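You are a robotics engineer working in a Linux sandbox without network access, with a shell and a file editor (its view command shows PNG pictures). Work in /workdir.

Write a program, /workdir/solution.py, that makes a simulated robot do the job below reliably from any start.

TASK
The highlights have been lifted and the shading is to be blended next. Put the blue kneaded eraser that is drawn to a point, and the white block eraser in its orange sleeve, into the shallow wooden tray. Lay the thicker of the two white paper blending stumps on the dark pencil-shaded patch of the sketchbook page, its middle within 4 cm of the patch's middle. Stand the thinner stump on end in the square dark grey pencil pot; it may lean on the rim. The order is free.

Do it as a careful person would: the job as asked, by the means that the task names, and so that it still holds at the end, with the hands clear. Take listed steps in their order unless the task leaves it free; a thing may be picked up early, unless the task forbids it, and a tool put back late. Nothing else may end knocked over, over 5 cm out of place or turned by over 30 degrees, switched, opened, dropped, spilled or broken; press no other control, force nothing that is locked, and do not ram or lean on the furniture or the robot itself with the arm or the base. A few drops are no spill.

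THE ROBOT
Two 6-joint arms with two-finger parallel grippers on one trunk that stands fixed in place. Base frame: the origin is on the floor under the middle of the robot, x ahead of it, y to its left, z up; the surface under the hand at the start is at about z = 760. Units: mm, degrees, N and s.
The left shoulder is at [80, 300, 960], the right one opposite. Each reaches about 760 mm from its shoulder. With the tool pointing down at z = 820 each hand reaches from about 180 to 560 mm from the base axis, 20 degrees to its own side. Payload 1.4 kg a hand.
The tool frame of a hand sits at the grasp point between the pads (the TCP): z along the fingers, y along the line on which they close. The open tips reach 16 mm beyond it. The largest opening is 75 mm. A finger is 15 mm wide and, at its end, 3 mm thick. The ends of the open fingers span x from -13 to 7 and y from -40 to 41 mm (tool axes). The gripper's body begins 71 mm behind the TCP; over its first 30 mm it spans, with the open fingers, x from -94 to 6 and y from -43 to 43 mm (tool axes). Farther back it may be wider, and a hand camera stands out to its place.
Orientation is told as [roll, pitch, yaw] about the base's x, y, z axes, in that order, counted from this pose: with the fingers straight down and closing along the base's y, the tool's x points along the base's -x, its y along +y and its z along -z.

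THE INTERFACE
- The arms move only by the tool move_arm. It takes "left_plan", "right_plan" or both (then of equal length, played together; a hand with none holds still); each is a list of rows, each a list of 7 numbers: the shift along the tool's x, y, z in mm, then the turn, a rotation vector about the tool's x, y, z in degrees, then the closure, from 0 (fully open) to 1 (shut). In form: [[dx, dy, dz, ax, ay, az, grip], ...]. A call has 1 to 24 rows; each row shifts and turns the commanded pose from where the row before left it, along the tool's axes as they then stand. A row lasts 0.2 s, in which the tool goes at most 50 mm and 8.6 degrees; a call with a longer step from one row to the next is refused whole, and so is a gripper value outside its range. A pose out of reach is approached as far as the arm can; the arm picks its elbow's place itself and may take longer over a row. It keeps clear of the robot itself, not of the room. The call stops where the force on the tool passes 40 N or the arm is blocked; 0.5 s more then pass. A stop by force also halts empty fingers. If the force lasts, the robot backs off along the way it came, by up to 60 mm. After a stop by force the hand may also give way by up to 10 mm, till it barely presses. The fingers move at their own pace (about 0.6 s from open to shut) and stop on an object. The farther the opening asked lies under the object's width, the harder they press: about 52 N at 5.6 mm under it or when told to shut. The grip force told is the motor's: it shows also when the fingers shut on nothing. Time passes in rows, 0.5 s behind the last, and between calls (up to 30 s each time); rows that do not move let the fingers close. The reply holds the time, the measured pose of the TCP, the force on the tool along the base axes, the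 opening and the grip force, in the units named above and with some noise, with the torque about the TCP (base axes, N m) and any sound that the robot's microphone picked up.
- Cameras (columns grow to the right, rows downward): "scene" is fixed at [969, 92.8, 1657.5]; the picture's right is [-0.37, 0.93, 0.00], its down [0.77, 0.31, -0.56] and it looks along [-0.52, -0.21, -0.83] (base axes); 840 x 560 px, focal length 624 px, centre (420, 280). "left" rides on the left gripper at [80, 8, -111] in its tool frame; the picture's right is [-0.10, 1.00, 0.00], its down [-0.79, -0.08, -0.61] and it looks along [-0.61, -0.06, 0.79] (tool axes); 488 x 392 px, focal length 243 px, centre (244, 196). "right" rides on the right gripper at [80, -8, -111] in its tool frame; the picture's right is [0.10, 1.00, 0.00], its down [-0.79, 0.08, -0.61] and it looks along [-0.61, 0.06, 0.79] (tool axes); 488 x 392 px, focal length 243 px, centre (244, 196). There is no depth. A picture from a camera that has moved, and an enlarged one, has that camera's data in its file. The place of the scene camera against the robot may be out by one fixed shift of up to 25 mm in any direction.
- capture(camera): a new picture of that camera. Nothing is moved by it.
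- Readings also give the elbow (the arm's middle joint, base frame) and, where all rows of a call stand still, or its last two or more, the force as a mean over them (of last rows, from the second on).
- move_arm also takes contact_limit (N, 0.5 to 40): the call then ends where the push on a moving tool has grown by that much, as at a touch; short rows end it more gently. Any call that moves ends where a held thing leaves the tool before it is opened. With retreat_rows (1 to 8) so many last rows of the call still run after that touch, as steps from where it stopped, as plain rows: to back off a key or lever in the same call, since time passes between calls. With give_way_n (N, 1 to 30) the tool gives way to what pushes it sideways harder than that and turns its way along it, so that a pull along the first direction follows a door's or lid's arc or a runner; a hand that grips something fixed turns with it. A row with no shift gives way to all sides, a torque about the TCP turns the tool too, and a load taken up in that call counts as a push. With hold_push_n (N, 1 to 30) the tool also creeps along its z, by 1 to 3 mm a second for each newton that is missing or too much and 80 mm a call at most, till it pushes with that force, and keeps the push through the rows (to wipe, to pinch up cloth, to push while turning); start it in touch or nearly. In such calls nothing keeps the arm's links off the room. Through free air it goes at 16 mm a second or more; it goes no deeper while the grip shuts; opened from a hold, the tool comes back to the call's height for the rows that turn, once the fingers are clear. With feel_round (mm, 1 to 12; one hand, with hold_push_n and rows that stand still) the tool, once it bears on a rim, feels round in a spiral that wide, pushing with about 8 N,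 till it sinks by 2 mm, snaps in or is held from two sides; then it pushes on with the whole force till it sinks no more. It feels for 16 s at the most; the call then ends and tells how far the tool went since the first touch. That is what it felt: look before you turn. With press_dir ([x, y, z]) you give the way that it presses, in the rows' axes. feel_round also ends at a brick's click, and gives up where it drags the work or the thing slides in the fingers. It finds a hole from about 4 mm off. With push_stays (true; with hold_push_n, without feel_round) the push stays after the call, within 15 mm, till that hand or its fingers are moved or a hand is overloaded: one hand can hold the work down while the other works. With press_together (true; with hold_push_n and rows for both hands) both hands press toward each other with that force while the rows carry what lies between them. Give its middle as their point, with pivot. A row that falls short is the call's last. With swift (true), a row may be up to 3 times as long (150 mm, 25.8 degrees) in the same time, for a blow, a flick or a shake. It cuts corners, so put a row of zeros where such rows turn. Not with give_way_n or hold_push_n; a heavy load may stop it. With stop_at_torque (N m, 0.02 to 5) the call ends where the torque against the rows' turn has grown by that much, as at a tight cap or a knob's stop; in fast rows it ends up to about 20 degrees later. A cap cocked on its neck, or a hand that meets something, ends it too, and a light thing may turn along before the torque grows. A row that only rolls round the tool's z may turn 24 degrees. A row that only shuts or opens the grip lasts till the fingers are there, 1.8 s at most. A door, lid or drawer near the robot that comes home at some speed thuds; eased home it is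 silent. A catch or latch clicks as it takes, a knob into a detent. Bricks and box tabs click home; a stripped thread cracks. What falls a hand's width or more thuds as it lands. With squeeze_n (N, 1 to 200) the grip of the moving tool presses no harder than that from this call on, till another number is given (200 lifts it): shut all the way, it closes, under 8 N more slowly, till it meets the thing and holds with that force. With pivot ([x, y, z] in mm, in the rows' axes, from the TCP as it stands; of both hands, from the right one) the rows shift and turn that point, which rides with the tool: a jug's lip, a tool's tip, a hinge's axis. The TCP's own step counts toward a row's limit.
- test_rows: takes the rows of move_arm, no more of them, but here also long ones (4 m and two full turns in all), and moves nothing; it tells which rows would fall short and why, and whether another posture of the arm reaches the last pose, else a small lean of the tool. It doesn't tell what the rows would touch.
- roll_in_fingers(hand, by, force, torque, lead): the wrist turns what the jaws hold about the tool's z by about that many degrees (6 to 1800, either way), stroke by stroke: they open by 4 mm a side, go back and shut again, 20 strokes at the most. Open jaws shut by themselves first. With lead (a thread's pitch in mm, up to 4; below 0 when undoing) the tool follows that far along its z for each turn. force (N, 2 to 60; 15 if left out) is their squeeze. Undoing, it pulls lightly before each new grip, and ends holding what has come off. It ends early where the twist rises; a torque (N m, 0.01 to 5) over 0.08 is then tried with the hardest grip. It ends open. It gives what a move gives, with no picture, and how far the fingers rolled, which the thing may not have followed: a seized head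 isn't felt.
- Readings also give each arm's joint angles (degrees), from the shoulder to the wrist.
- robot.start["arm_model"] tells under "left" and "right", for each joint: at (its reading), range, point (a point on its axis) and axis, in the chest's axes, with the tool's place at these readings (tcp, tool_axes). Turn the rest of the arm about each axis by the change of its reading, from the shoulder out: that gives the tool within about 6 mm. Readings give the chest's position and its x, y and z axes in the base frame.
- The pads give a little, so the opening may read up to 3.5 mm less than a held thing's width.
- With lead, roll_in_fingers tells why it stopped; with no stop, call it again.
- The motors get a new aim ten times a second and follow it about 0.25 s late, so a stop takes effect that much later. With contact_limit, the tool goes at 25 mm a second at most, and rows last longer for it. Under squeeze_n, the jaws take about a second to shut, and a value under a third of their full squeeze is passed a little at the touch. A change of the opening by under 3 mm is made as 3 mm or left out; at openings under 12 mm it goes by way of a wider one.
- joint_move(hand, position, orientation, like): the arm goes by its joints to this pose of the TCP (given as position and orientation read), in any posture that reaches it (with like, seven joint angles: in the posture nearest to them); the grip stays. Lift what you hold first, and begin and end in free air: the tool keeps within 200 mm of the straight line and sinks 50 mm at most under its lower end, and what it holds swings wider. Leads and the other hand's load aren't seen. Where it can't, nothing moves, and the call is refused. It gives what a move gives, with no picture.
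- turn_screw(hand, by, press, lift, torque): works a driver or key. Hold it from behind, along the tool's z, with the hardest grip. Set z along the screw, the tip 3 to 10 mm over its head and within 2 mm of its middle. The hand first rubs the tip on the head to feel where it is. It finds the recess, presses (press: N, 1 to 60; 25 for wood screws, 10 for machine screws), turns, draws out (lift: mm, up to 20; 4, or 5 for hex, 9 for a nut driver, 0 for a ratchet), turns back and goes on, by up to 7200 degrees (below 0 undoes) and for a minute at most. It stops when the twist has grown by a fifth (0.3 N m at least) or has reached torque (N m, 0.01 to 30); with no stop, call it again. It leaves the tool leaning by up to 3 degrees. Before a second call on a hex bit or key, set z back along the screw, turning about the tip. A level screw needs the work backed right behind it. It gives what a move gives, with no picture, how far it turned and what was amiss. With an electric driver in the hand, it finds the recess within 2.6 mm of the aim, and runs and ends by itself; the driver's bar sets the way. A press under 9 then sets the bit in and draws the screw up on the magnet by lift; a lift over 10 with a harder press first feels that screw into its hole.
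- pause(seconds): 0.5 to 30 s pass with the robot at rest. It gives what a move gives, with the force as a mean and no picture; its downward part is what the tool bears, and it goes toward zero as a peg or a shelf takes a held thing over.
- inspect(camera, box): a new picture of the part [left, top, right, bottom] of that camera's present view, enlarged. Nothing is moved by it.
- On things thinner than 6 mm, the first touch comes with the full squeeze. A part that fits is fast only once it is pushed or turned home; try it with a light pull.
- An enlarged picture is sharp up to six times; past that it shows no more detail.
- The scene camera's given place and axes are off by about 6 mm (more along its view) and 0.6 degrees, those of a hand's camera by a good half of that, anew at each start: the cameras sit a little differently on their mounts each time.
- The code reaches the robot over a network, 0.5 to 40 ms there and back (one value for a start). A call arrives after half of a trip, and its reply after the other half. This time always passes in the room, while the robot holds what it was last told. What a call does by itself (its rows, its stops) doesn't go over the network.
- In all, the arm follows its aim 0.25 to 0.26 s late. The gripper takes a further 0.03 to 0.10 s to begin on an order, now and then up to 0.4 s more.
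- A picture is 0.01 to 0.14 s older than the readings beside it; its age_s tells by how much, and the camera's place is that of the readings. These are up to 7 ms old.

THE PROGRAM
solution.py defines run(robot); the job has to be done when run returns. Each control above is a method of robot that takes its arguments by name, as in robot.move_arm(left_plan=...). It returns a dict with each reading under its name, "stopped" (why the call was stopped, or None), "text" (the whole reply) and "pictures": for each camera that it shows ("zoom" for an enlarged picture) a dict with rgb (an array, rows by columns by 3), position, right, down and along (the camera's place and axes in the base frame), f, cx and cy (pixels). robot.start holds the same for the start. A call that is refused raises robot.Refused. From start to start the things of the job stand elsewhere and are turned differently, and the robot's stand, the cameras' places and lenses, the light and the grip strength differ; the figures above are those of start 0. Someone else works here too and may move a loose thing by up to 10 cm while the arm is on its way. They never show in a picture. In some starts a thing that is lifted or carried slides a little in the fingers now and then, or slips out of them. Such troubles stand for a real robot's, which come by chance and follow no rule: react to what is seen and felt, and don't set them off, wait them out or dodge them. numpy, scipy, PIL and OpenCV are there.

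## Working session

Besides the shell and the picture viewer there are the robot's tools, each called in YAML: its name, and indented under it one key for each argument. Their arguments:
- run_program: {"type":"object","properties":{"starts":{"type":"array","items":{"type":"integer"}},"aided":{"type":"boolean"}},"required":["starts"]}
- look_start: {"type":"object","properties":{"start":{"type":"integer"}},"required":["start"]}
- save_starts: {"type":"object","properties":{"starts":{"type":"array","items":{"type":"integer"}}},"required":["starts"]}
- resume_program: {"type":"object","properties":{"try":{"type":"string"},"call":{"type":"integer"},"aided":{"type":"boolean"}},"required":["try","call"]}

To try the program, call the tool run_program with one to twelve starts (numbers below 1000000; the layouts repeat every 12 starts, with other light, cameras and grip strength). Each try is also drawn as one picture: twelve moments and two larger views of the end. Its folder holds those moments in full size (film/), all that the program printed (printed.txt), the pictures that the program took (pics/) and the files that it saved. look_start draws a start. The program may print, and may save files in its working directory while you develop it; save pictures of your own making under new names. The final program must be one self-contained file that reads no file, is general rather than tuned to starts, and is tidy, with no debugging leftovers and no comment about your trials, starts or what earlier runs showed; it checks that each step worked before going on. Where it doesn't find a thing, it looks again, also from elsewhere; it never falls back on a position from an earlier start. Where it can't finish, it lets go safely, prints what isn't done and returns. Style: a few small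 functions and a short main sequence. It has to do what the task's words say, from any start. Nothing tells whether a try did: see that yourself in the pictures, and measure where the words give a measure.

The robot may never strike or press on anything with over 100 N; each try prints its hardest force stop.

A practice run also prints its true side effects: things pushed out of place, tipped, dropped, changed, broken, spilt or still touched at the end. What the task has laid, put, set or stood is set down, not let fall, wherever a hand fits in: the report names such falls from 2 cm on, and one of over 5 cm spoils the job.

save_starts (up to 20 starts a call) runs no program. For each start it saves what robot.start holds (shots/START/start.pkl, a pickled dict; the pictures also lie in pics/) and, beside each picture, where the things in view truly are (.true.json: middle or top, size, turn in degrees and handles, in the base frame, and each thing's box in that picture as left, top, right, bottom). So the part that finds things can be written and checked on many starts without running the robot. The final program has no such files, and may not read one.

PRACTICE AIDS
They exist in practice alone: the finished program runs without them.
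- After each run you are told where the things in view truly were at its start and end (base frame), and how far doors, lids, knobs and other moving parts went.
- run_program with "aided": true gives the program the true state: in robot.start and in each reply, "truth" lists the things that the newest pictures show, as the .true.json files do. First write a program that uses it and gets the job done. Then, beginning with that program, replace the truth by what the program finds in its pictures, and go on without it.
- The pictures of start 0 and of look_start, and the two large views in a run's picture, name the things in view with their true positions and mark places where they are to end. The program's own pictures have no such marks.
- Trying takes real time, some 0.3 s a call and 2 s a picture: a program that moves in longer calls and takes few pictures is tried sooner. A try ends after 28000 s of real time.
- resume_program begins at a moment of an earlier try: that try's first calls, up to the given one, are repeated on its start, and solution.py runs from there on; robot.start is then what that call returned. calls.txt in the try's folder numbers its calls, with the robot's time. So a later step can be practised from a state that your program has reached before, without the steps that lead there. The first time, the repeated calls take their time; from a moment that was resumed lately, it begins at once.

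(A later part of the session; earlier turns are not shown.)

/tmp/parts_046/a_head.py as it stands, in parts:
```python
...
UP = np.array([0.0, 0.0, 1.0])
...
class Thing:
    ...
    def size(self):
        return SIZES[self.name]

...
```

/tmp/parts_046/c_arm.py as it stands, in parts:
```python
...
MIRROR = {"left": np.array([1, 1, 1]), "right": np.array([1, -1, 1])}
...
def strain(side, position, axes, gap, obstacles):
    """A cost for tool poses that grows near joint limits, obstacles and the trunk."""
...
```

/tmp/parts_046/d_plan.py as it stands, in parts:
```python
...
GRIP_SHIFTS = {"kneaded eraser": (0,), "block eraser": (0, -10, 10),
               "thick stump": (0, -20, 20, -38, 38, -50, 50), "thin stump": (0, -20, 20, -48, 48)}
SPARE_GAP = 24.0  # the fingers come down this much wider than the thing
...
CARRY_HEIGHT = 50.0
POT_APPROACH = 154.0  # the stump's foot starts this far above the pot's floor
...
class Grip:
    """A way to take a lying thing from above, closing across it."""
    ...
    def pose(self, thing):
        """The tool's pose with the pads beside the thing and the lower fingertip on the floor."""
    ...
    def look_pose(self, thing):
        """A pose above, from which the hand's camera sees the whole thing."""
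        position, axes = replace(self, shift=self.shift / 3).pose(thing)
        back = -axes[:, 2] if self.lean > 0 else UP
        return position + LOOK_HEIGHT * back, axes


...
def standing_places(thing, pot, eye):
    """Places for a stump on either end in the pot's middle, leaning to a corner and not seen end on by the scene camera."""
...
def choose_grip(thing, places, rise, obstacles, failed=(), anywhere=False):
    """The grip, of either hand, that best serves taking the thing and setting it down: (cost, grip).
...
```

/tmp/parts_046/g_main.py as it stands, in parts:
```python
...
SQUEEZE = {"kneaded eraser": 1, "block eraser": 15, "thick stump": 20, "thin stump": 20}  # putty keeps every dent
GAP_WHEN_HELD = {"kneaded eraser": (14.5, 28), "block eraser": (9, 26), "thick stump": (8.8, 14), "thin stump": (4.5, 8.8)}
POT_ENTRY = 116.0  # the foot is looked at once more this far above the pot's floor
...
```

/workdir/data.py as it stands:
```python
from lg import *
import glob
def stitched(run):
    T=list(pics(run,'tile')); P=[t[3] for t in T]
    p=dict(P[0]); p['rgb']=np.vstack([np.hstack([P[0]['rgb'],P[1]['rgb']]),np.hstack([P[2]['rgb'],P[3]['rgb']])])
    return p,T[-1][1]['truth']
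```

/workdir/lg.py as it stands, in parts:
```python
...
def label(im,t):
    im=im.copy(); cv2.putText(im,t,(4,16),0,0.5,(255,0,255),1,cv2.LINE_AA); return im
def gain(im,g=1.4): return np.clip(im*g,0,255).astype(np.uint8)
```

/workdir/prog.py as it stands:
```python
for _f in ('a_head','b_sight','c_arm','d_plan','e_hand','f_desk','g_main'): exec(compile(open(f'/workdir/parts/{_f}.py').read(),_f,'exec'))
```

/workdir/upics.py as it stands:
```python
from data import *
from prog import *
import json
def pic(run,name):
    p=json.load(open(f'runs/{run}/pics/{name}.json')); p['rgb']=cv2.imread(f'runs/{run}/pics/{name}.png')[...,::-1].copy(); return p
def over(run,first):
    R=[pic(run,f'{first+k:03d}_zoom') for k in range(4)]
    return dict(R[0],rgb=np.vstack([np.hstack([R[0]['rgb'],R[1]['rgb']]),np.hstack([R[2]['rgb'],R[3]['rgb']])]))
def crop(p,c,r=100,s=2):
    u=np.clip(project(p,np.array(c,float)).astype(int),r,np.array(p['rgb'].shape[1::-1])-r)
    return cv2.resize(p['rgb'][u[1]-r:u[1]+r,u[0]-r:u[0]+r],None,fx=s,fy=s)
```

```bash
cd /workdir; cat > /tmp/v.py <<'EOF'
import sys; sys.path.insert(0,'.')
from upics import *
r='046_start4005'
ims=[label(gain(pic(r,n+'_left')['rgb'],1.3)[:260,90:400],n) for n in ('170','174','178','180','198','202','205','208')]
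cv2.imwrite('v/a.png',np.vstack([np.hstack(ims[:4]),np.hstack(ims[4:])])[...,::-1])
for n in ('170','174','178','180','198','202','205','208'):
    p=pic(r,n+'_left'); print(n,np.round(p['position']),np.round(p['along'],2))
r='046_start4010'
ims=[label(gain(crop(over(r,n),[540,60,820],230,0.75),1.3),str(n)) for n in (163,197,223,278,308,315,345)]
ims.append(ims[-1]*0)
cv2.imwrite('v/b.png',np.vstack([np.hstack(ims[:4]),np.hstack(ims[4:])])[...,::-1])
EOF
python /tmp/v.py
```

```text
170 [458. 230. 998.] [ 0.33 -0.52 -0.78]
174 [461. 195. 952.] [ 0.32 -0.5  -0.8 ]
178 [479. 184. 918.] [ 0.32 -0.5  -0.81]
180 [478. 187. 898.] [ 0.3  -0.5  -0.81]
198 [455. 270. 980.] [ 0.32 -0.67 -0.67]
202 [487. 216. 950.] [ 0.33 -0.66 -0.67]
205 [485. 217. 919.] [ 0.32 -0.67 -0.67]
208 [483. 217. 899.] [ 0.32 -0.67 -0.67]
```

View /workdir/v/a.png

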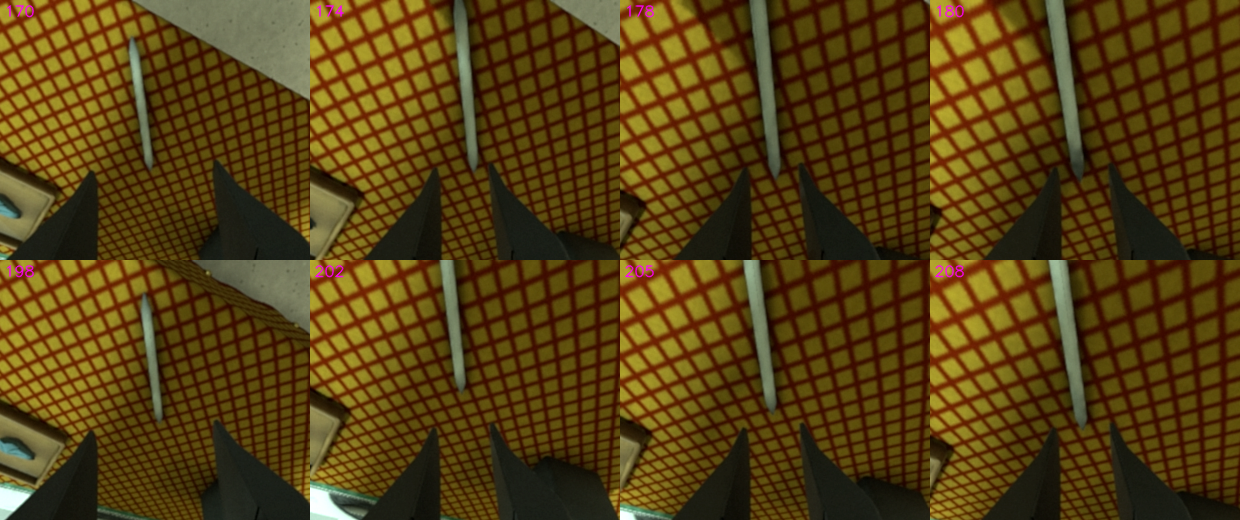

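View /workdir/v/b.png

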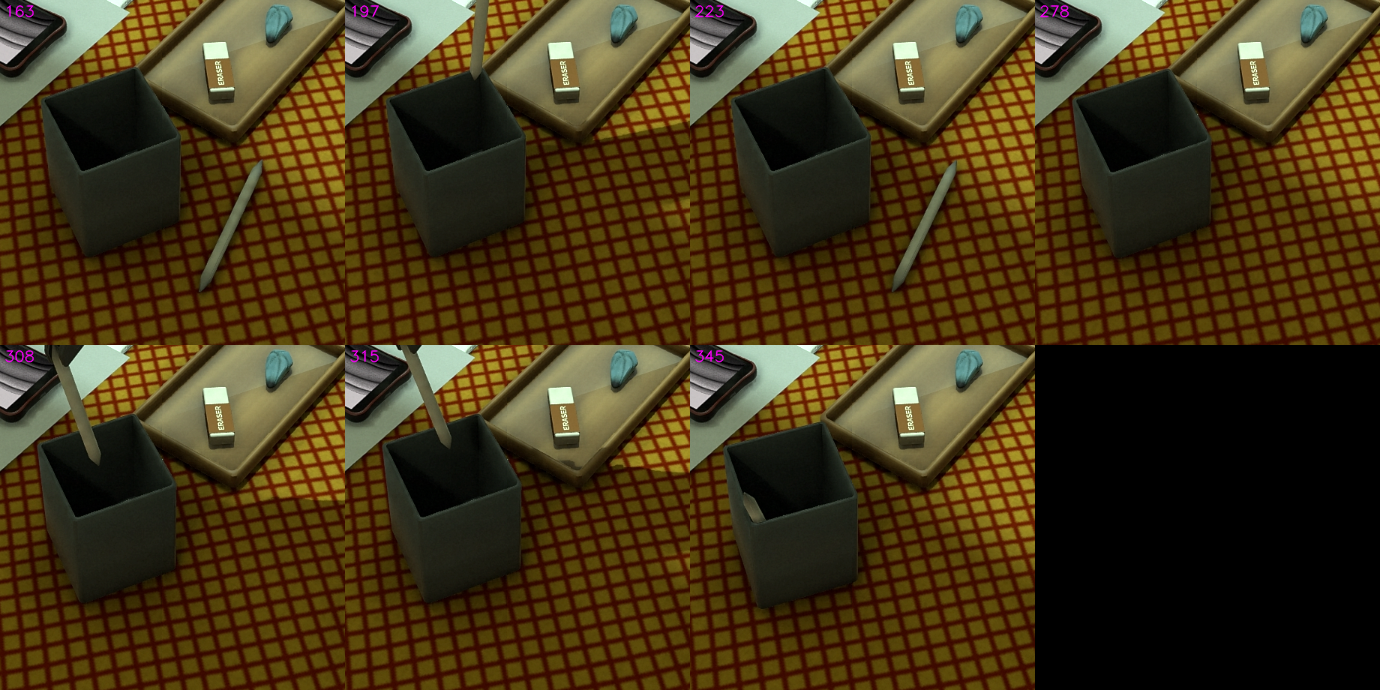

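```bash
cd /workdir; for f in runs/0[2-4]*/dbg.txt; do awk '/ plan /{n=$3} /  gap /{if(n=="thin")print $3}' $f; done | sort -n | uniq -c | tr '\n' ' '; echo; cat > t_map.py <<'EOF'
from prog import *
import sys
from multiprocessing import Pool
def pickable(a):
    name,x,y=a; worst=0; n=0
    for yaw in range(0,180,30):
        t=Thing(name,np.array([x,y],float),yaw); gap=t.size[1]+SPARE_GAP; ok=False
        for values in product(MIRROR, GRIP_SHIFTS[name], (0, 180), (0,20,-10,30,40,46), (0,-12,12)):
            g=Grip(*values); p,ax=g.pose(t)
            st=np.array([p,p+CARRY_HEIGHT*UP,g.look_pose(t)[0]])
            if np.isfinite(strain(g.side,st,ax[None],gap,[]).sum()): ok=True; break
        n+=ok
    return n
def potable(a):
    x,y=a; n=0
    for yaw in (0,30,60):
        t=Thing('thin stump',np.zeros(2),0); pot=Thing('pot',np.array([x,y],float),yaw)
        c,g=choose_grip(t,standing_places(t,pot,np.array([969,93,1657.])),POT_APPROACH,[pot],anywhere=True)
        n+=g is not None
    return n
if __name__=='__main__':
    X=range(200,801,50); Y=range(0,401,100)
    with Pool(2) as P:
        print('x  ',*['%3d'%x for x in X])
        for name in ('kneaded eraser','block eraser','thick stump','thin stump'):
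            print(name,'(of 6 yaws)')
            for y in Y: print('%3d'%y,*['%3d'%v for v in P.map(pickable,[(name,x,y) for x in X])])
        print('pot (of 3 yaws)')
        for y in (0,150,300): print('%3d'%y,*['%3d'%v for v in P.map(potable,[(x,y) for x in X])],flush=True)
EOF
timeout 550 python t_map.py
```

```text
      1 6.1       1 6.3       5 6.4      10 6.5      23 6.6      35 6.7      22 6.8       2 6.9       1 7.2 
x   200 250 300 350 400 450 500 550 600 650 700 750 800
kneaded eraser (of 6 yaws)
  0   6   6   6   6   6   6   6   6   6   5   0   0   0
100   6   6   6   6   6   6   6   6   6   4   2   0   0
200   6   6   6   6   6   6   6   6   6   5   4   0   0
300   6   6   6   6   6   6   6   6   6   5   3   0   0
400   6   6   6   6   6   6   6   6   6   5   4   0   0
block eraser (of 6 yaws)
  0   6   6   6   6   6   6   6   6   6   5   0   0   0
100   6   6   6   6   6   6   6   6   6   4   3   0   0
200   6   6   6   6   6   6   6   6   6   5   4   0   0
300   6   6   6   6   6   6   6   6   6   5   3   3   0
400   6   6   6   6   6   6   6   6   6   5   4   0   0
thick stump (of 6 yaws)
  0   6   6   6   6   6   6   6   6   6   5   5   0   0
100   6   6   6   6   6   6   6   6   6   5   4   2   0
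200   6   6   6   6   6   6   6   6   6   5   4   3   0
300   6   6   6   6   6   6   6   6   6   5   5   3   0
400   6   6   6   6   6   6   6   6   6   5   4   3   0
thin stump (of 6 yaws)
  0   6   6   6   6   6   6   6   6   6   5   5   0   0
100   6   6   6   6   6   6   6   6   6   5   4   2   0
200   6   6   6   6   6   6   6   6   6   5   4   3   0
300   6   6   6   6   6   6   6   6   6   5   5   3   0
400   6   6   6   6   6   6   6   6   6   5   4   3   0
pot (of 3 yaws)
  0   3   3   3   3   3   3   3   3   3   3   3   3   0
150   3   3   3   3   3   3   3   3   3   3   3   3   3
300   3   3   3   3   3   3   3   3   3   3   3   3   3
```

```bash
cd /workdir; sed -i 's/"thin stump": (4.5, 8.8)/"thin stump": (5.3, 8.8)/' parts/g_main.py; bash build.sh; diff solution.py /tmp/solution_046.py; cp solution.py /tmp/solution_047.py
```

```text
1194 solution.py
995c995
< GAP_WHEN_HELD = {"kneaded eraser": (14.5, 28), "block eraser": (9, 26), "thick stump": (8.8, 14), "thin stump": (5.3, 8.8)}
---
> GAP_WHEN_HELD = {"kneaded eraser": (14.5, 28), "block eraser": (9, 26), "thick stump": (8.8, 14), "thin stump": (4.5, 8.8)}
```

run_program:
  starts: [4012,4013,4014,4015,4016,4017,4018,4019,4020,4021,4022,4023]

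```text
start 4012: the program ran to its end; ended at 482 s after 276 calls; force stops 0; side effects: none; picture: runs/047_start4012/film.png
truly, at the start (base frame, mm): pointed kneaded eraser middle [613.0, 102.0, 773.0]; wooden tool tray middle [462.0, -117.0, 769.0], turned 82.0 degrees; white block eraser middle [330.0, -84.0, 766.0], turned -16.0 degrees; thick blending stump middle [685.0, -25.0, 771.0], turned 178.0 degrees; sketchbook middle [724.0, -20.0, 763.0], turned 177.0 degrees; thin blending stump middle [223.0, -17.0, 764.0], turned 106.0 degrees; pencil pot middle [439.0, 175.0, 809.0], turned -91.0 degrees; plain ear cup middle [580.0, 299.0, 801.0], turned to 0.0 degrees (shut 0.0, open 95.0); folding headphones middle [618.0, 312.0, 784.0], turned -90.0 degrees; sketchbook cover middle [693.0, -450.0, 755.0], turned to -2.0 degrees (shut 180.0, open 0.0); mobile phone middle [745.0, 94.0, 771.0], turned 177.0 degrees; eraser case lid middle [697.0, 580.0, 787.0], turned to -0.0 degrees (shut 0.0, open 120.0); eraser case middle [700.0, 580.0, 773.0], turned -90.0 degrees
truly, at the end (base frame, mm): pointed kneaded eraser middle [488.0, -74.0, 771.0]; wooden tool tray middle [464.0, -116.0, 769.0], turned 82.0 degrees; white block eraser middle [466.0, -154.0, 770.0], turned -83.0 degrees; thick blending stump middle [718.0, -63.0, 771.0], turned 154.0 degrees; sketchbook middle [724.0, -20.0, 763.0], turned 177.0 degrees; thin blending stump middle [464.0, 152.0, 826.0], turned 126.0 degrees; pencil pot middle [439.0, 175.0, 809.0], turned -91.0 degrees
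truly, parts that move: plain ear cup turns from 0 (shut) to 95 (open) degrees: 0 at the start, 0 to 0 on the way, 0 at the end; sketchbook cover turns from 180 (shut) to 0 (open) degrees: -2 at the start, -2 to -2 on the way, -2 at the end; eraser case lid turns from 0 (shut) to 120 (open) degrees: -0 at the start, -0 to -0 on the way, -0 at the end; phone power key slides from 0 (shut) to 1 (open) mm: -0 at the start, -0 to -0 on the way, -0 at the end; phone volume key slides from 0 (shut) to 1 (open) mm: -0 at the start, -0 to -0 on the way, -0 at the end; keyed ear cup turns from 0 (shut) to 95 (open) degrees: 0 at the start, 0 to 0 on the way, 0 at the end; headphones power key slides from 0 (shut) to 1 (open) mm: -0 at the start, -0 to -0 on the way, -0 at the end
Setback with the thick stump: stopped in row 1 (right hand): the held thing left the tool; the commanded pose is now the measured one
Setback with the thick stump: the fingers did not close on the thick stump
Setback with the thick stump: neither hand can take the thick stump there
Setback with the thick stump: neither hand can take the thick stump there
Setback with the thick stump: neither hand can take the thick stump there
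Setback with the thick stump: neither hand can take the thick stump there
Setback with the thick stump: neither hand can take the thick stump there
Setback with the thick stump: neither hand can take the thick stump there
Setback with the thick stump: neither hand can take the thick stump there
Setback with the thick stump: the thick stump is nowhere to be seen
The kneaded eraser is at the tray.
The block eraser is at the tray.
Not done: the thick stump is not at the patch.
The thin stump is at the pot.

start 4013: the program ran to its end; ended at 299 s after 208 calls; force stops 0; side effects: none; picture: runs/047_start4013/film.png
truly, at the start (base frame, mm): pointed kneaded eraser middle [384.0, -145.0, 772.0]; wooden tool tray middle [420.0, 30.0, 769.0], turned -180.0 degrees; white block eraser middle [427.0, 144.0, 766.0], turned -76.0 degrees; thick blending stump middle [460.0, -270.0, 771.0], turned 180.0 degrees; sketchbook middle [499.0, -264.0, 763.0], turned 179.0 degrees; thin blending stump middle [519.0, 163.0, 764.0], turned 57.0 degrees; pencil pot middle [625.0, 118.0, 809.0], turned 105.0 degrees; phone volume key middle [477.0, -188.0, 771.0], slid to -0.0 (shut 0.0, open 1.0); phone power key middle [477.0, -160.0, 771.0], slid to -0.0 (shut 0.0, open 1.0); thin paper sheet middle [555.0, -260.0, 765.0], its own corners [[709.0, -54.0, 764.0], [432.0, -35.0, 765.0], [401.0, -472.0, 765.0], [680.0, -464.0, 765.0]], 100% lying open; mobile phone middle [516.0, -149.0, 771.0], turned 179.0 degrees; plain wooden pencil middle [724.0, -389.0, 763.0], turned 85.0 degrees; yellow pencil middle [680.0, -548.0, 764.0], turned -108.0 degrees; dark green pencil middle [701.0, -535.0, 764.0], turned -102.0 degrees; round kneaded eraser middle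 [779.0, -346.0, 769.0]; clear wrapper middle [783.0, -352.0, 761.0], its own corners [[802.0, -336.0, 760.0], [764.0, -327.0, 760.0], [765.0, -369.0, 761.0], [806.0, -373.0, 762.0]], 100% lying open
truly, at the end (base frame, mm): pointed kneaded eraser middle [382.0, 34.0, 771.0]; wooden tool tray middle [422.0, 31.0, 769.0], turned 179.0 degrees; white block eraser middle [469.0, 27.0, 770.0], turned -124.0 degrees; thick blending stump middle [387.0, -160.0, 771.0], turned -100.0 degrees; sketchbook middle [499.0, -264.0, 763.0], turned 179.0 degrees; thin blending stump middle [607.0, 89.0, 826.0], turned -112.0 degrees; pencil pot middle [625.0, 118.0, 809.0], turned 105.0 degrees; sketchbook cover middle [482.0, -694.0, 763.0], turned to -0.0 degrees (shut 180.0, open 0.0)
truly, parts that move: phone volume key slides from 0 (shut) to 1 (open) mm: -0 at the start, -0 to -0 on the way, -0 at the end; phone power key slides from 0 (shut) to 1 (open) mm: -0 at the start, -0 to -0 on the way, -0 at the end; sketchbook cover turns from 180 (shut) to 0 (open) degrees: 0 at the start, 0 to 0 on the way, -0 at the end; plain ear cup turns from 0 (shut) to 95 (open) degrees: 0 at the start, 0 to 0 on the way, 0 at the end; keyed ear cup turns from 0 (shut) to 95 (open) degrees: 0 at the start, 0 to 0 on the way, 0 at the end; headphones power key slides from 0 (shut) to 1 (open) mm: -0 at the start, -0 to -0 on the way, -0 at the end
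The kneaded eraser is at the tray.
The block eraser is at the tray.
The thick stump is at the patch.
The thin stump is at the pot.

start 4014: the program ran to its end; ended at 314 s after 214 calls; force stops 0; side effects: none; picture: runs/047_start4014/film.png
truly, at the start (base frame, mm): pointed kneaded eraser middle [384.0, -145.0, 772.0]; wooden tool tray middle [404.0, 52.0, 769.0], turned 176.0 degrees; white block eraser middle [443.0, 251.0, 766.0], turned -96.0 degrees; thick blending stump middle [460.0, -270.0, 771.0], turned -180.0 degrees; sketchbook middle [499.0, -264.0, 763.0], turned 179.0 degrees; thin blending stump middle [530.0, 212.0, 764.0], turned -88.0 degrees; pencil pot middle [594.0, 79.0, 809.0], turned 168.0 degrees; phone volume key middle [477.0, -188.0, 771.0], slid to -0.0 (shut 0.0, open 1.0); thin paper sheet middle [555.0, -260.0, 765.0], its own corners [[709.0, -54.0, 764.0], [432.0, -35.0, 765.0], [401.0, -472.0, 765.0], [680.0, -464.0, 765.0]], 100% lying open; mobile phone middle [516.0, -149.0, 771.0], turned 179.0 degrees; plain wooden pencil middle [724.0, -389.0, 763.0], turned 85.0 degrees; yellow pencil middle [680.0, -548.0, 764.0], turned -108.0 degrees; dark green pencil middle [701.0, -535.0, 764.0], turned -102.0 degrees; round kneaded eraser middle [779.0, -346.0, 769.0]; clear wrapper middle [783.0, -352.0, 761.0], its own corners [[802.0, -336.0, 760.0], [764.0, -327.0, 760.0], [765.0, -369.0, 761.0], [806.0, -373.0, 762.0]], 100% lying open; sketchbook cover middle [482.0, -694.0, 763.0], turned to 0.0 degrees (shut 180.0, open 0.0)
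truly, at the end (base frame, mm): pointed kneaded eraser middle [359.0, 53.0, 771.0]; wooden tool tray middle [404.0, 53.0, 769.0], turned 176.0 degrees; white block eraser middle [435.0, 56.0, 770.0], turned -48.0 degrees; thick blending stump middle [379.0, -149.0, 771.0], turned -97.0 degrees; sketchbook middle [499.0, -264.0, 763.0], turned 179.0 degrees; thin blending stump middle [625.0, 100.0, 827.0], turned -150.0 degrees; pencil pot middle [594.0, 79.0, 809.0], turned 168.0 degrees; sketchbook cover middle [482.0, -694.0, 763.0], turned to -0.0 degrees (shut 180.0, open 0.0)
truly, parts that move: phone volume key slides from 0 (shut) to 1 (open) mm: -0 at the start, -0 to -0 on the way, -0 at the end; sketchbook cover turns from 180 (shut) to 0 (open) degrees: 0 at the start, 0 to 0 on the way, -0 at the end; plain ear cup turns from 0 (shut) to 95 (open) degrees: 0 at the start, 0 to 0 on the way, 0 at the end; keyed ear cup turns from 0 (shut) to 95 (open) degrees: 0 at the start, 0 to 0 on the way, 0 at the end; phone power key slides from 0 (shut) to 1 (open) mm: -0 at the start, -0 to -0 on the way, -0 at the end; headphones power key slides from 0 (shut) to 1 (open) mm: -0 at the start, -0 to -0 on the way, -0 at the end
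The kneaded eraser is at the tray.
The block eraser is at the tray.
The thick stump is at the patch.
The thin stump is at the pot.

start 4015: the program ran to its end; ended at 365 s after 257 calls; force stops 0; side effects: none; picture: runs/047_start4015/film.png
truly, at the start (base frame, mm): pointed kneaded eraser middle [384.0, -195.0, 772.0]; wooden tool tray middle [365.0, 71.0, 769.0], turned 13.0 degrees; white block eraser middle [483.0, 194.0, 766.0], turned -166.0 degrees; thick blending stump middle [460.0, -320.0, 771.0], turned -180.0 degrees; sketchbook middle [499.0, -314.0, 763.0], turned 179.0 degrees; thin blending stump middle [599.0, 174.0, 764.0], turned 132.0 degrees; pencil pot middle [626.0, 11.0, 809.0], turned -176.0 degrees; phone volume key middle [477.0, -238.0, 771.0], slid to -0.0 (shut 0.0, open 1.0); mobile phone middle [516.0, -199.0, 771.0], turned 179.0 degrees; thin paper sheet middle [555.0, -310.0, 765.0], its own corners [[709.0, -104.0, 764.0], [432.0, -85.0, 765.0], [401.0, -522.0, 765.0], [680.0, -514.0, 765.0]], 100% lying open; plain wooden pencil middle [724.0, -439.0, 763.0], turned 85.0 degrees; round kneaded eraser middle [779.0, -396.0, 769.0]; clear wrapper middle [783.0, -402.0, 761.0], its own corners [[802.0, -386.0, 760.0], [764.0, -377.0, 760.0], [765.0, -419.0, 761.0], [806.0, -423.0, 762.0]], 100% lying open; yellow pencil middle [680.0, -598.0, 764.0], turned -108.0 degrees; dark green pencil middle [701.0, -585.0, 764.0], turned -102.0 degrees; keyed ear cup middle [821.0, -222.0, 800.0], turned to 0.0 degrees (shut 0.0, open 95.0)
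truly, at the end (base frame, mm): pointed kneaded eraser middle [321.0, 62.0, 771.0]; wooden tool tray middle [365.0, 70.0, 769.0], turned 13.0 degrees; white block eraser middle [396.0, 81.0, 770.0], turned -168.0 degrees; thick blending stump middle [370.0, -200.0, 771.0], turned -90.0 degrees; sketchbook middle [499.0, -314.0, 763.0], turned 179.0 degrees; thin blending stump middle [654.0, -13.0, 826.0], turned 135.0 degrees; pencil pot middle [627.0, 10.0, 809.0], turned -177.0 degrees; sketchbook cover middle [482.0, -744.0, 763.0], turned to -0.0 degrees (shut 180.0, open 0.0)
truly, parts that move: phone volume key slides from 0 (shut) to 1 (open) mm: -0 at the start, -0 to -0 on the way, -0 at the end; keyed ear cup turns from 0 (shut) to 95 (open) degrees: 0 at the start, 0 to 0 on the way, 0 at the end; sketchbook cover turns from 180 (shut) to 0 (open) degrees: 0 at the start, 0 to 0 on the way, -0 at the end; plain ear cup turns from 0 (shut) to 95 (open) degrees: 0 at the start, 0 to 0 on the way, 0 at the end; phone power key slides from 0 (shut) to 1 (open) mm: -0 at the start, -0 to -0 on the way, -0 at the end; headphones power key slides from 0 (shut) to 1 (open) mm: -0 at the start, -0 to -0 on the way, -0 at the end
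The kneaded eraser is at the tray.
The block eraser is at the tray.
The thick stump is at the patch.
The thin stump is at the pot.

start 4016: the program ran to its end; ended at 353 s after 239 calls; force stops 0; side effects: none; picture: runs/047_start4016/film.png
truly, at the start (base frame, mm): pointed kneaded eraser middle [384.0, -145.0, 772.0]; wooden tool tray middle [355.0, 65.0, 769.0], turned 11.0 degrees; white block eraser middle [382.0, 234.0, 766.0], turned -79.0 degrees; thick blending stump middle [460.0, -270.0, 771.0], turned -180.0 degrees; sketchbook middle [499.0, -264.0, 763.0], turned 179.0 degrees; thin blending stump middle [572.0, 232.0, 764.0], turned -163.0 degrees; pencil pot middle [724.0, 71.0, 809.0], turned -84.0 degrees; phone volume key middle [477.0, -188.0, 771.0], slid to -0.0 (shut 0.0, open 1.0); pencil shaving middle [315.0, -423.0, 761.0], turned -180.0 degrees; thin paper sheet middle [555.0, -260.0, 765.0], its own corners [[709.0, -54.0, 764.0], [432.0, -35.0, 765.0], [401.0, -472.0, 765.0], [680.0, -464.0, 765.0]], 100% lying open; mobile phone middle [516.0, -149.0, 771.0], turned 179.0 degrees; yellow pencil middle [680.0, -548.0, 764.0], turned -108.0 degrees; dark green pencil middle [701.0, -535.0, 764.0], turned -102.0 degrees; sketchbook cover middle [482.0, -694.0, 763.0], turned to 0.0 degrees (shut 180.0, open 0.0)
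truly, at the end (base frame, mm): pointed kneaded eraser middle [316.0, 51.0, 771.0]; wooden tool tray middle [357.0, 63.0, 769.0], turned 11.0 degrees; white block eraser middle [389.0, 73.0, 770.0], turned -141.0 degrees; thick blending stump middle [386.0, -136.0, 771.0], turned -102.0 degrees; sketchbook middle [499.0, -264.0, 763.0], turned 179.0 degrees; thin blending stump middle [747.0, 99.0, 827.0], turned -126.0 degrees; pencil pot middle [724.0, 71.0, 809.0], turned -84.0 degrees; sketchbook cover middle [482.0, -694.0, 763.0], turned to -0.0 degrees (shut 180.0, open 0.0)
truly, parts that move: phone volume key slides from 0 (shut) to 1 (open) mm: -0 at the start, -0 to -0 on the way, -0 at the end; sketchbook cover turns from 180 (shut) to 0 (open) degrees: 0 at the start, 0 to 0 on the way, -0 at the end; plain ear cup turns from 0 (shut) to 95 (open) degrees: 0 at the start, 0 to 0 on the way, 0 at the end; keyed ear cup turns from 0 (shut) to 95 (open) degrees: 0 at the start, 0 to 0 on the way, 0 at the end; phone power key slides from 0 (shut) to 1 (open) mm: -0 at the start, -0 to -0 on the way, -0 at the end
The kneaded eraser is at the tray.
The block eraser is at the tray.
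The thick stump is at the patch.
The thin stump is at the pot.

start 4017: the program ran to its end; ended at 361 s after 252 calls; force stops 0; side effects: none; picture: runs/047_start4017/film.png
truly, at the start (base frame, mm): pointed kneaded eraser middle [536.0, -127.0, 772.0]; wooden tool tray middle [333.0, 16.0, 769.0], turned -13.0 degrees; white block eraser middle [415.0, 188.0, 766.0], turned 78.0 degrees; thick blending stump middle [417.0, -211.0, 771.0], turned 94.0 degrees; sketchbook middle [426.0, -249.0, 763.0], turned 93.0 degrees; thin blending stump middle [495.0, 172.0, 764.0], turned 120.0 degrees; pencil pot middle [688.0, 51.0, 809.0], turned -178.0 degrees; thin paper sheet middle [433.0, -306.0, 765.0], its own corners [[649.0, -444.0, 764.0], [649.0, -167.0, 765.0], [211.0, -167.0, 765.0], [239.0, -444.0, 765.0]], 100% lying open; mobile phone middle [542.0, -259.0, 771.0], turned 93.0 degrees; plain wooden pencil middle [674.0, -439.0, 763.0], turned 85.0 degrees; white eraser chip middle [702.0, -166.0, 762.0], turned -180.0 degrees; clear wrapper middle [733.0, -402.0, 761.0], its own corners [[752.0, -386.0, 760.0], [714.0, -377.0, 760.0], [715.0, -419.0, 761.0], [756.0, -423.0, 762.0]], 100% lying open; keyed ear cup middle [771.0, -222.0, 800.0], turned to 0.0 degrees (shut 0.0, open 95.0); yellow pencil middle [630.0, -598.0, 764.0], turned -108.0 degrees; dark green pencil middle [651.0, -585.0, 764.0], turned -102.0 degrees; plain ear cup middle [749.0, -130.0, 801.0], turned to 0.0 degrees (shut 0.0, open 95.0)
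truly, at the end (base frame, mm): pointed kneaded eraser middle [373.0, 14.0, 771.0]; wooden tool tray middle [333.0, 15.0, 769.0], turned -12.0 degrees; white block eraser middle [308.0, 25.0, 770.0], turned 47.0 degrees; thick blending stump middle [526.0, -128.0, 771.0], turned 8.0 degrees; sketchbook middle [426.0, -249.0, 763.0], turned 93.0 degrees; thin blending stump middle [715.0, 26.0, 826.0], turned 138.0 degrees; pencil pot middle [689.0, 51.0, 809.0], turned -179.0 degrees; thin paper sheet middle [433.0, -306.0, 765.0], its own corners [[649.0, -444.0, 764.0], [649.0, -167.0, 765.0], [211.0, -167.0, 765.0], [239.0, -444.0, 765.0]], 100% lying open
truly, parts that move: keyed ear cup turns from 0 (shut) to 95 (open) degrees: 0 at the start, 0 to 0 on the way, 0 at the end; plain ear cup turns from 0 (shut) to 95 (open) degrees: 0 at the start, 0 to 0 on the way, 0 at the end; phone volume key slides from 0 (shut) to 1 (open) mm: -0 at the start, -0 to -0 on the way, -0 at the end; phone power key slides from 0 (shut) to 1 (open) mm: -0 at the start, -0 to -0 on the way, -0 at the end; sketchbook cover turns from 180 (shut) to 0 (open) degrees: -2 at the start, -2 to -2 on the way, -2 at the end
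The kneaded eraser is at the tray.
The block eraser is at the tray.
The thick stump is at the patch.
The thin stump is at the pot.

start 4018: the program ran to its end; ended at 370 s after 254 calls; force stops 0; side effects: none; picture: runs/047_start4018/film.png
truly, at the start (base frame, mm): pointed kneaded eraser middle [384.0, -95.0, 772.0]; wooden tool tray middle [436.0, 92.0, 769.0], turned 1.0 degrees; white block eraser middle [392.0, 249.0, 766.0], turned 127.0 degrees; thick blending stump middle [460.0, -220.0, 771.0], turned -180.0 degrees; sketchbook middle [499.0, -214.0, 763.0], turned 179.0 degrees; thin blending stump middle [471.0, 248.0, 764.0], turned 66.0 degrees; pencil pot middle [683.0, 173.0, 809.0], turned -69.0 degrees; pencil shaving middle [315.0, -373.0, 761.0], turned -180.0 degrees; phone volume key middle [477.0, -138.0, 771.0], slid to -0.0 (shut 0.0, open 1.0); thin paper sheet middle [555.0, -210.0, 765.0], its own corners [[709.0, -4.0, 764.0], [432.0, 15.0, 765.0], [401.0, -422.0, 765.0], [680.0, -414.0, 765.0]], 100% lying open; mobile phone middle [516.0, -99.0, 771.0], turned 179.0 degrees; plain wooden pencil middle [724.0, -339.0, 763.0], turned 85.0 degrees; yellow pencil middle [680.0, -498.0, 764.0], turned -108.0 degrees; dark green pencil middle [701.0, -485.0, 764.0], turned -102.0 degrees; sketchbook cover middle [482.0, -644.0, 763.0], turned to 0.0 degrees (shut 180.0, open 0.0); round kneaded eraser middle [779.0, -296.0, 769.0]
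truly, at the end (base frame, mm): pointed kneaded eraser middle [399.0, 98.0, 771.0]; wooden tool tray middle [436.0, 93.0, 769.0], turned 0.0 degrees; white block eraser middle [464.0, 90.0, 770.0], turned 165.0 degrees; thick blending stump middle [383.0, -108.0, 771.0], turned -97.0 degrees; sketchbook middle [499.0, -214.0, 763.0], turned 179.0 degrees; thin blending stump middle [717.0, 159.0, 826.0], turned -25.0 degrees; pencil pot middle [684.0, 173.0, 809.0], turned -68.0 degrees; sketchbook cover middle [482.0, -644.0, 763.0], turned to -0.0 degrees (shut 180.0, open 0.0)
truly, parts that move: phone volume key slides from 0 (shut) to 1 (open) mm: -0 at the start, -0 to -0 on the way, -0 at the end; sketchbook cover turns from 180 (shut) to 0 (open) degrees: 0 at the start, 0 to 0 on the way, -0 at the end; headphones power key slides from 0 (shut) to 1 (open) mm: -0 at the start, -0 to -0 on the way, -0 at the end; plain ear cup turns from 0 (shut) to 95 (open) degrees: 0 at the start, 0 to 0 on the way, 0 at the end; keyed ear cup turns from 0 (shut) to 95 (open) degrees: 0 at the start, 0 to 0 on the way, 0 at the end; phone power key slides from 0 (shut) to 1 (open) mm: -0 at the start, -0 to -0 on the way, -0 at the end
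Setback with the kneaded eraser: the hand cannot set the kneaded eraser down there
The kneaded eraser is at the tray.
The block eraser is at the tray.
The thick stump is at the patch.
The thin stump is at the pot.

start 4019: the program ran to its end; ended at 307 s after 203 calls; force stops 0; side effects: none; picture: runs/047_start4019/film.png
truly, at the start (base frame, mm): pointed kneaded eraser middle [334.0, -95.0, 772.0]; wooden tool tray middle [352.0, 100.0, 769.0], turned 168.0 degrees; white block eraser middle [322.0, 255.0, 766.0], turned -96.0 degrees; thick blending stump middle [410.0, -220.0, 771.0], turned -180.0 degrees; sketchbook middle [449.0, -214.0, 763.0], turned 179.0 degrees; thin blending stump middle [418.0, 259.0, 764.0], turned -67.0 degrees; pencil pot middle [705.0, 109.0, 809.0], turned -42.0 degrees; thin paper sheet middle [505.0, -210.0, 765.0], its own corners [[659.0, -4.0, 764.0], [382.0, 15.0, 765.0], [351.0, -422.0, 765.0], [630.0, -414.0, 765.0]], 100% lying open; phone volume key middle [427.0, -138.0, 771.0], slid to -0.0 (shut 0.0, open 1.0); phone power key middle [427.0, -110.0, 771.0], slid to -0.0 (shut 0.0, open 1.0); mobile phone middle [466.0, -99.0, 771.0], turned 179.0 degrees; plain wooden pencil middle [674.0, -339.0, 763.0], turned 85.0 degrees; yellow pencil middle [630.0, -498.0, 764.0], turned -108.0 degrees; dark green pencil middle [651.0, -485.0, 764.0], turned -102.0 degrees; round kneaded eraser middle [729.0, -296.0, 769.0]; clear wrapper middle [733.0, -302.0, 761.0], its own corners [[752.0, -286.0, 760.0], [714.0, -277.0, 760.0], [715.0, -319.0, 761.0], [756.0, -323.0, 762.0]], 100% lying open
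truly, at the end (base frame, mm): pointed kneaded eraser middle [315.0, 108.0, 771.0]; wooden tool tray middle [352.0, 100.0, 769.0], turned 168.0 degrees; white block eraser middle [391.0, 95.0, 770.0], turned -40.0 degrees; thick blending stump middle [337.0, -80.0, 771.0], turned -101.0 degrees; sketchbook middle [449.0, -214.0, 763.0], turned 179.0 degrees; thin blending stump middle [707.0, 74.0, 826.0], turned -84.0 degrees; pencil pot middle [705.0, 109.0, 809.0], turned -42.0 degrees; sketchbook cover middle [432.0, -644.0, 763.0], turned to -0.0 degrees (shut 180.0, open 0.0)
truly, parts that move: phone volume key slides from 0 (shut) to 1 (open) mm: -0 at the start, -0 to -0 on the way, -0 at the end; phone power key slides from 0 (shut) to 1 (open) mm: -0 at the start, -0 to -0 on the way, -0 at the end; sketchbook cover turns from 180 (shut) to 0 (open) degrees: 0 at the start, 0 to 0 on the way, -0 at the end; plain ear cup turns from 0 (shut) to 95 (open) degrees: 0 at the start, 0 to 0 on the way, 0 at the end; keyed ear cup turns from 0 (shut) to 95 (open) degrees: 0 at the start, 0 to 0 on the way, 0 at the end; headphones power key slides from 0 (shut) to 1 (open) mm: -0 at the start, -0 to -0 on the way, -0 at the end
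The kneaded eraser is at the tray.
The block eraser is at the tray.
The thick stump is at the patch.
The thin stump is at the pot.

start 4020: the program ran to its end; ended at 386 s after 260 calls; force stops 0; side effects: none; picture: runs/047_start4020/film.png
truly, at the start (base frame, mm): pointed kneaded eraser middle [384.0, -195.0, 772.0]; wooden tool tray middle [338.0, 7.0, 769.0], turned -3.0 degrees; white block eraser middle [468.0, 132.0, 766.0], turned -78.0 degrees; thick blending stump middle [460.0, -320.0, 771.0], turned -180.0 degrees; sketchbook middle [499.0, -314.0, 763.0], turned 179.0 degrees; thin blending stump middle [638.0, 151.0, 764.0], turned -36.0 degrees; pencil pot middle [717.0, 5.0, 809.0], turned 10.0 degrees; phone volume key middle [477.0, -238.0, 771.0], slid to -0.0 (shut 0.0, open 1.0); mobile phone middle [516.0, -199.0, 771.0], turned 179.0 degrees; thin paper sheet middle [555.0, -310.0, 765.0], its own corners [[709.0, -104.0, 764.0], [432.0, -85.0, 765.0], [401.0, -522.0, 765.0], [680.0, -514.0, 765.0]], 100% lying open; plain wooden pencil middle [724.0, -439.0, 763.0], turned 85.0 degrees; white eraser chip middle [752.0, -166.0, 762.0], turned -180.0 degrees; round kneaded eraser middle [779.0, -396.0, 769.0]; clear wrapper middle [783.0, -402.0, 761.0], its own corners [[802.0, -386.0, 760.0], [764.0, -377.0, 760.0], [765.0, -419.0, 761.0], [806.0, -423.0, 762.0]], 100% lying open; yellow pencil middle [680.0, -598.0, 764.0], turned -108.0 degrees; dark green pencil middle [701.0, -585.0, 764.0], turned -102.0 degrees
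truly, at the end (base frame, mm): pointed kneaded eraser middle [298.0, 16.0, 771.0]; wooden tool tray middle [338.0, 7.0, 769.0], turned -3.0 degrees; white block eraser middle [370.0, 11.0, 770.0], turned -21.0 degrees; thick blending stump middle [382.0, -207.0, 771.0], turned -97.0 degrees; sketchbook middle [499.0, -314.0, 763.0], turned 179.0 degrees; thin blending stump middle [740.0, 34.0, 827.0], turned 64.0 degrees; pencil pot middle [717.0, 5.0, 809.0], turned 9.0 degrees; sketchbook cover middle [482.0, -744.0, 763.0], turned to -0.0 degrees (shut 180.0, open 0.0)
truly, parts that move: phone volume key slides from 0 (shut) to 1 (open) mm: -0 at the start, -0 to -0 on the way, -0 at the end; sketchbook cover turns from 180 (shut) to 0 (open) degrees: 0 at the start, 0 to 0 on the way, -0 at the end; plain ear cup turns from 0 (shut) to 95 (open) degrees: 0 at the start, 0 to 0 on the way, 0 at the end; keyed ear cup turns from 0 (shut) to 95 (open) degrees: 0 at the start, 0 to 0 on the way, 0 at the end; phone power key slides from 0 (shut) to 1 (open) mm: -0 at the start, -0 to -0 on the way, -0 at the end; headphones power key slides from 0 (shut) to 1 (open) mm: -0 at the start, -0 to -0 on the way, -0 at the end
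The kneaded eraser is at the tray.
The block eraser is at the tray.
The thick stump is at the patch.
The thin stump is at the pot.

start 4021: the program ran to its end; ended at 292 s after 205 calls; force stops 0; side effects: none; picture: runs/047_start4021/film.png
truly, at the start (base frame, mm): pointed kneaded eraser middle [384.0, -195.0, 772.0]; wooden tool tray middle [387.0, 6.0, 769.0], turned -160.0 degrees; white block eraser middle [440.0, 185.0, 766.0], turned -153.0 degrees; thick blending stump middle [460.0, -320.0, 771.0], turned -180.0 degrees; sketchbook middle [499.0, -314.0, 763.0], turned 179.0 degrees; thin blending stump middle [420.0, 240.0, 764.0], turned 8.0 degrees; pencil pot middle [584.0, 50.0, 809.0], turned 125.0 degrees; phone volume key middle [477.0, -238.0, 771.0], slid to -0.0 (shut 0.0, open 1.0); mobile phone middle [516.0, -199.0, 771.0], turned 179.0 degrees; thin paper sheet middle [555.0, -310.0, 765.0], its own corners [[709.0, -104.0, 764.0], [432.0, -85.0, 765.0], [401.0, -522.0, 765.0], [680.0, -514.0, 765.0]], 100% lying open; pencil shaving middle [315.0, -473.0, 761.0], turned -180.0 degrees; plain wooden pencil middle [724.0, -439.0, 763.0], turned 85.0 degrees; yellow pencil middle [680.0, -598.0, 764.0], turned -108.0 degrees; dark green pencil middle [701.0, -585.0, 764.0], turned -102.0 degrees; keyed ear cup middle [821.0, -222.0, 800.0], turned to 0.0 degrees (shut 0.0, open 95.0); plain ear cup middle [799.0, -130.0, 801.0], turned to 0.0 degrees (shut 0.0, open 95.0)
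truly, at the end (base frame, mm): pointed kneaded eraser middle [352.0, -9.0, 772.0]; wooden tool tray middle [386.0, 7.0, 769.0], turned -160.0 degrees; white block eraser middle [415.0, 22.0, 770.0], turned -144.0 degrees; thick blending stump middle [381.0, -212.0, 771.0], turned -91.0 degrees; sketchbook middle [499.0, -314.0, 763.0], turned 179.0 degrees; thin blending stump middle [621.0, 44.0, 827.0], turned -10.0 degrees; pencil pot middle [584.0, 50.0, 809.0], turned 126.0 degrees; pencil shaving middle [315.0, -473.0, 761.0], turned -180.0 degrees; sketchbook cover middle [482.0, -744.0, 763.0], turned to -0.0 degrees (shut 180.0, open 0.0)
truly, parts that move: phone volume key slides from 0 (shut) to 1 (open) mm: -0 at the start, -0 to -0 on the way, -0 at the end; keyed ear cup turns from 0 (shut) to 95 (open) degrees: 0 at the start, 0 to 0 on the way, 0 at the end; plain ear cup turns from 0 (shut) to 95 (open) degrees: 0 at the start, 0 to 0 on the way, 0 at the end; sketchbook cover turns from 180 (shut) to 0 (open) degrees: 0 at the start, 0 to 0 on the way, -0 at the end; phone power key slides from 0 (shut) to 1 (open) mm: -0 at the start, -0 to -0 on the way, -0 at the end
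The kneaded eraser is at the tray.
The block eraser is at the tray.
The thick stump is at the patch.
The thin stump is at the pot.

start 4022: the program ran to its end; ended at 392 s after 262 calls; force stops 0; side effects: none; picture: runs/047_start4022/film.png
truly, at the start (base frame, mm): pointed kneaded eraser middle [334.0, -195.0, 772.0]; wooden tool tray middle [361.0, 20.0, 769.0], turned 177.0 degrees; white block eraser middle [393.0, 166.0, 766.0], turned -122.0 degrees; thick blending stump middle [410.0, -320.0, 771.0], turned -180.0 degrees; sketchbook middle [449.0, -314.0, 763.0], turned 179.0 degrees; thin blending stump middle [525.0, 109.0, 764.0], turned 10.0 degrees; pencil pot middle [557.0, 22.0, 809.0], turned -121.0 degrees; phone volume key middle [427.0, -238.0, 771.0], slid to -0.0 (shut 0.0, open 1.0); phone power key middle [427.0, -210.0, 771.0], slid to -0.0 (shut 0.0, open 1.0); thin paper sheet middle [505.0, -310.0, 765.0], its own corners [[659.0, -104.0, 764.0], [382.0, -85.0, 765.0], [351.0, -522.0, 765.0], [630.0, -514.0, 765.0]], 100% lying open; mobile phone middle [466.0, -199.0, 771.0], turned 179.0 degrees; plain wooden pencil middle [674.0, -439.0, 763.0], turned 85.0 degrees; round kneaded eraser middle [729.0, -396.0, 769.0]; clear wrapper middle [733.0, -402.0, 761.0], its own corners [[752.0, -386.0, 760.0], [714.0, -377.0, 760.0], [715.0, -419.0, 761.0], [756.0, -423.0, 762.0]], 100% lying open; keyed ear cup middle [771.0, -222.0, 800.0], turned to 0.0 degrees (shut 0.0, open 95.0); yellow pencil middle [630.0, -598.0, 764.0], turned -108.0 degrees
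truly, at the end (base frame, mm): pointed kneaded eraser middle [323.0, 29.0, 771.0]; wooden tool tray middle [364.0, 18.0, 769.0], turned 177.0 degrees; white block eraser middle [405.0, 22.0, 770.0], turned -135.0 degrees; thick blending stump middle [331.0, -207.0, 771.0], turned -99.0 degrees; sketchbook middle [449.0, -314.0, 763.0], turned 179.0 degrees; thin blending stump middle [527.0, 11.0, 826.0], turned 8.0 degrees; pencil pot middle [561.0, 19.0, 809.0], turned -122.0 degrees; sketchbook cover middle [432.0, -744.0, 763.0], turned to -0.0 degrees (shut 180.0, open 0.0)
truly, parts that move: phone volume key slides from 0 (shut) to 1 (open) mm: -0 at the start, -0 to -0 on the way, -0 at the end; phone power key slides from 0 (shut) to 1 (open) mm: -0 at the start, -0 to -0 on the way, -0 at the end; keyed ear cup turns from 0 (shut) to 95 (open) degrees: 0 at the start, 0 to 0 on the way, 0 at the end; sketchbook cover turns from 180 (shut) to 0 (open) degrees: 0 at the start, 0 to 0 on the way, -0 at the end; plain ear cup turns from 0 (shut) to 95 (open) degrees: 0 at the start, 0 to 0 on the way, 0 at the end; headphones power key slides from 0 (shut) to 1 (open) mm: -0 at the start, -0 to -0 on the way, -0 at the end
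Setback with the thin stump: a pose is out of reach
The kneaded eraser is at the tray.
The block eraser is at the tray.
The thick stump is at the patch.
The thin stump is at the pot.

start 4023: the program ran to its end; ended at 295 s after 208 calls; force stops 0; side effects: none; picture: runs/047_start4023/film.png
truly, at the start (base frame, mm): pointed kneaded eraser middle [384.0, -145.0, 772.0]; wooden tool tray middle [370.0, 74.0, 769.0], turned -37.0 degrees; white block eraser middle [428.0, 275.0, 766.0], turned 58.0 degrees; thick blending stump middle [460.0, -270.0, 771.0], turned -180.0 degrees; sketchbook middle [499.0, -264.0, 763.0], turned 179.0 degrees; thin blending stump middle [519.0, 221.0, 764.0], turned -73.0 degrees; pencil pot middle [628.0, 69.0, 809.0], turned -22.0 degrees; phone volume key middle [477.0, -188.0, 771.0], slid to -0.0 (shut 0.0, open 1.0); thin paper sheet middle [555.0, -260.0, 765.0], its own corners [[709.0, -54.0, 764.0], [432.0, -35.0, 765.0], [401.0, -472.0, 765.0], [680.0, -464.0, 765.0]], 100% lying open; mobile phone middle [516.0, -149.0, 771.0], turned 179.0 degrees; plain wooden pencil middle [724.0, -389.0, 763.0], turned 85.0 degrees; yellow pencil middle [680.0, -548.0, 764.0], turned -108.0 degrees; dark green pencil middle [701.0, -535.0, 764.0], turned -102.0 degrees; clear wrapper middle [783.0, -352.0, 761.0], its own corners [[802.0, -336.0, 760.0], [764.0, -327.0, 760.0], [765.0, -369.0, 761.0], [806.0, -373.0, 762.0]], 100% lying open; sketchbook cover middle [482.0, -694.0, 763.0], turned to 0.0 degrees (shut 180.0, open 0.0)
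truly, at the end (base frame, mm): pointed kneaded eraser middle [337.0, 90.0, 771.0]; wooden tool tray middle [369.0, 73.0, 769.0], turned -37.0 degrees; white block eraser middle [395.0, 58.0, 770.0], turned -23.0 degrees; thick blending stump middle [371.0, -147.0, 771.0], turned -89.0 degrees; sketchbook middle [499.0, -264.0, 763.0], turned 179.0 degrees; thin blending stump middle [663.0, 84.0, 827.0], turned -161.0 degrees; pencil pot middle [628.0, 69.0, 809.0], turned -23.0 degrees; sketchbook cover middle [482.0, -694.0, 763.0], turned to -0.0 degrees (shut 180.0, open 0.0)
truly, parts that move: phone volume key slides from 0 (shut) to 1 (open) mm: -0 at the start, -0 to -0 on the way, -0 at the end; sketchbook cover turns from 180 (shut) to 0 (open) degrees: 0 at the start, 0 to 0 on the way, -0 at the end; plain ear cup turns from 0 (shut) to 95 (open) degrees: 0 at the start, 0 to 0 on the way, 0 at the end; keyed ear cup turns from 0 (shut) to 95 (open) degrees: 0 at the start, 0 to 0 on the way, 0 at the end; phone power key slides from 0 (shut) to 1 (open) mm: -0 at the start, -0 to -0 on the way, -0 at the end
The kneaded eraser is at the tray.
The block eraser is at the tray.
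The thick stump is at the patch.
The thin stump is at the pot.
```

```bash
cd /workdir; ls runs/047_start4012/pics/*.png | xargs -n1 basename | sed -n '24,56p' | tr '\n' ' '; grep -n -v -E "move_arm$|inspect$|capture$" runs/047_start4012/calls.txt | head -5; grep -A14 "plan thick" runs/034_start2044/dbg.txt | cut -c1-150 | head -24; grep -h "plan thick" runs/03[478]_start{2020,2032,2044,2056,2068,2080,2140,2152,2164,2176,2188}/dbg.txt 2>/dev/null | cut -d' ' -f5- | sort | uniq -c
```

```text
118_zoom.png 119_zoom.png 123_right.png 128_right.png 131_right.png 133_right.png 158_zoom.png 159_zoom.png 160_zoom.png 161_zoom.png 165_right.png 169_right.png 173_right.png 176_right.png 190_zoom.png 191_zoom.png 192_zoom.png 193_zoom.png 194_zoom.png 196_zoom.png 197_zoom.png 198_zoom.png 199_zoom.png 200_zoom.png 201_zoom.png 202_zoom.png 203_zoom.png 205_zoom.png 206_zoom.png 207_zoom.png 211_left.png 215_left.png 218_left.png 104 plan thick stump right 50 0 40 6 
107  recog thick 0.77 (-19,-14,4) 16.0
107 plan thick stump right 50 0 46 0 
109  recog thick 0.75 (-10,-14,4) 16.0
113  sight pick thick 0.81 (-8,-10,4)
116  sight pick thick 0.56 (1,-8,2)
119  sight pick thick 0.59 (15,-11,4)
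125  touch [ 3.  3. -2.] 36.1
126 STOP stopped in row 1 (right hand): the held thing left the tool; the commanded pose is now the measured one transfer/transfer/pick/shut/set_gap/p
126 SETBACK stopped in row 1 (right hand): the held thing left the tool; the commanded pose is now the measured one
135  sight survey knead 1.00 (2,11,0)
135  sight survey block 1.00 (-12,-1,-4)
135 survey [ 1. -0.] ['block', 'knead'] headp 0.95 [540. 330.] -13|tray 1.00 (13,-2,0)|patch 1.00 [610. 108.] 82|pot 0.94 (-15,7,1)|knead 1.00 (2,11,0
135 plan thick stump right -38 180 46 6 
138  recog thick 0.60 (-21,-14,4) 16.0
138 plan thick stump right -50 180 46 6 
140  recog thick 0.73 (-18,-12,5) 16.0
144  sight pick thick 0.64 (-14,-8,4)
147  sight pick None
150  sight pick thick 0.47 (-8,-14,-2)
156  touch [ 4.  1. -0.] 35.6
159  gap 10.8
161  recog patch 0.61 [598. 107.] 87 16.0
169  touch [ 2.  2. 14.] 10.8
      1 right -38 180 40 0 
      1 right -38 180 46 6 
      4 right -50 180 40 0 
      6 right -50 180 40 6 
      5 right -50 180 46 0 
      4 right -50 180 46 6 
      3 right 50 0 40 0 
      3 right 50 0 40 6 
      2 right 50 0 46 0 
```

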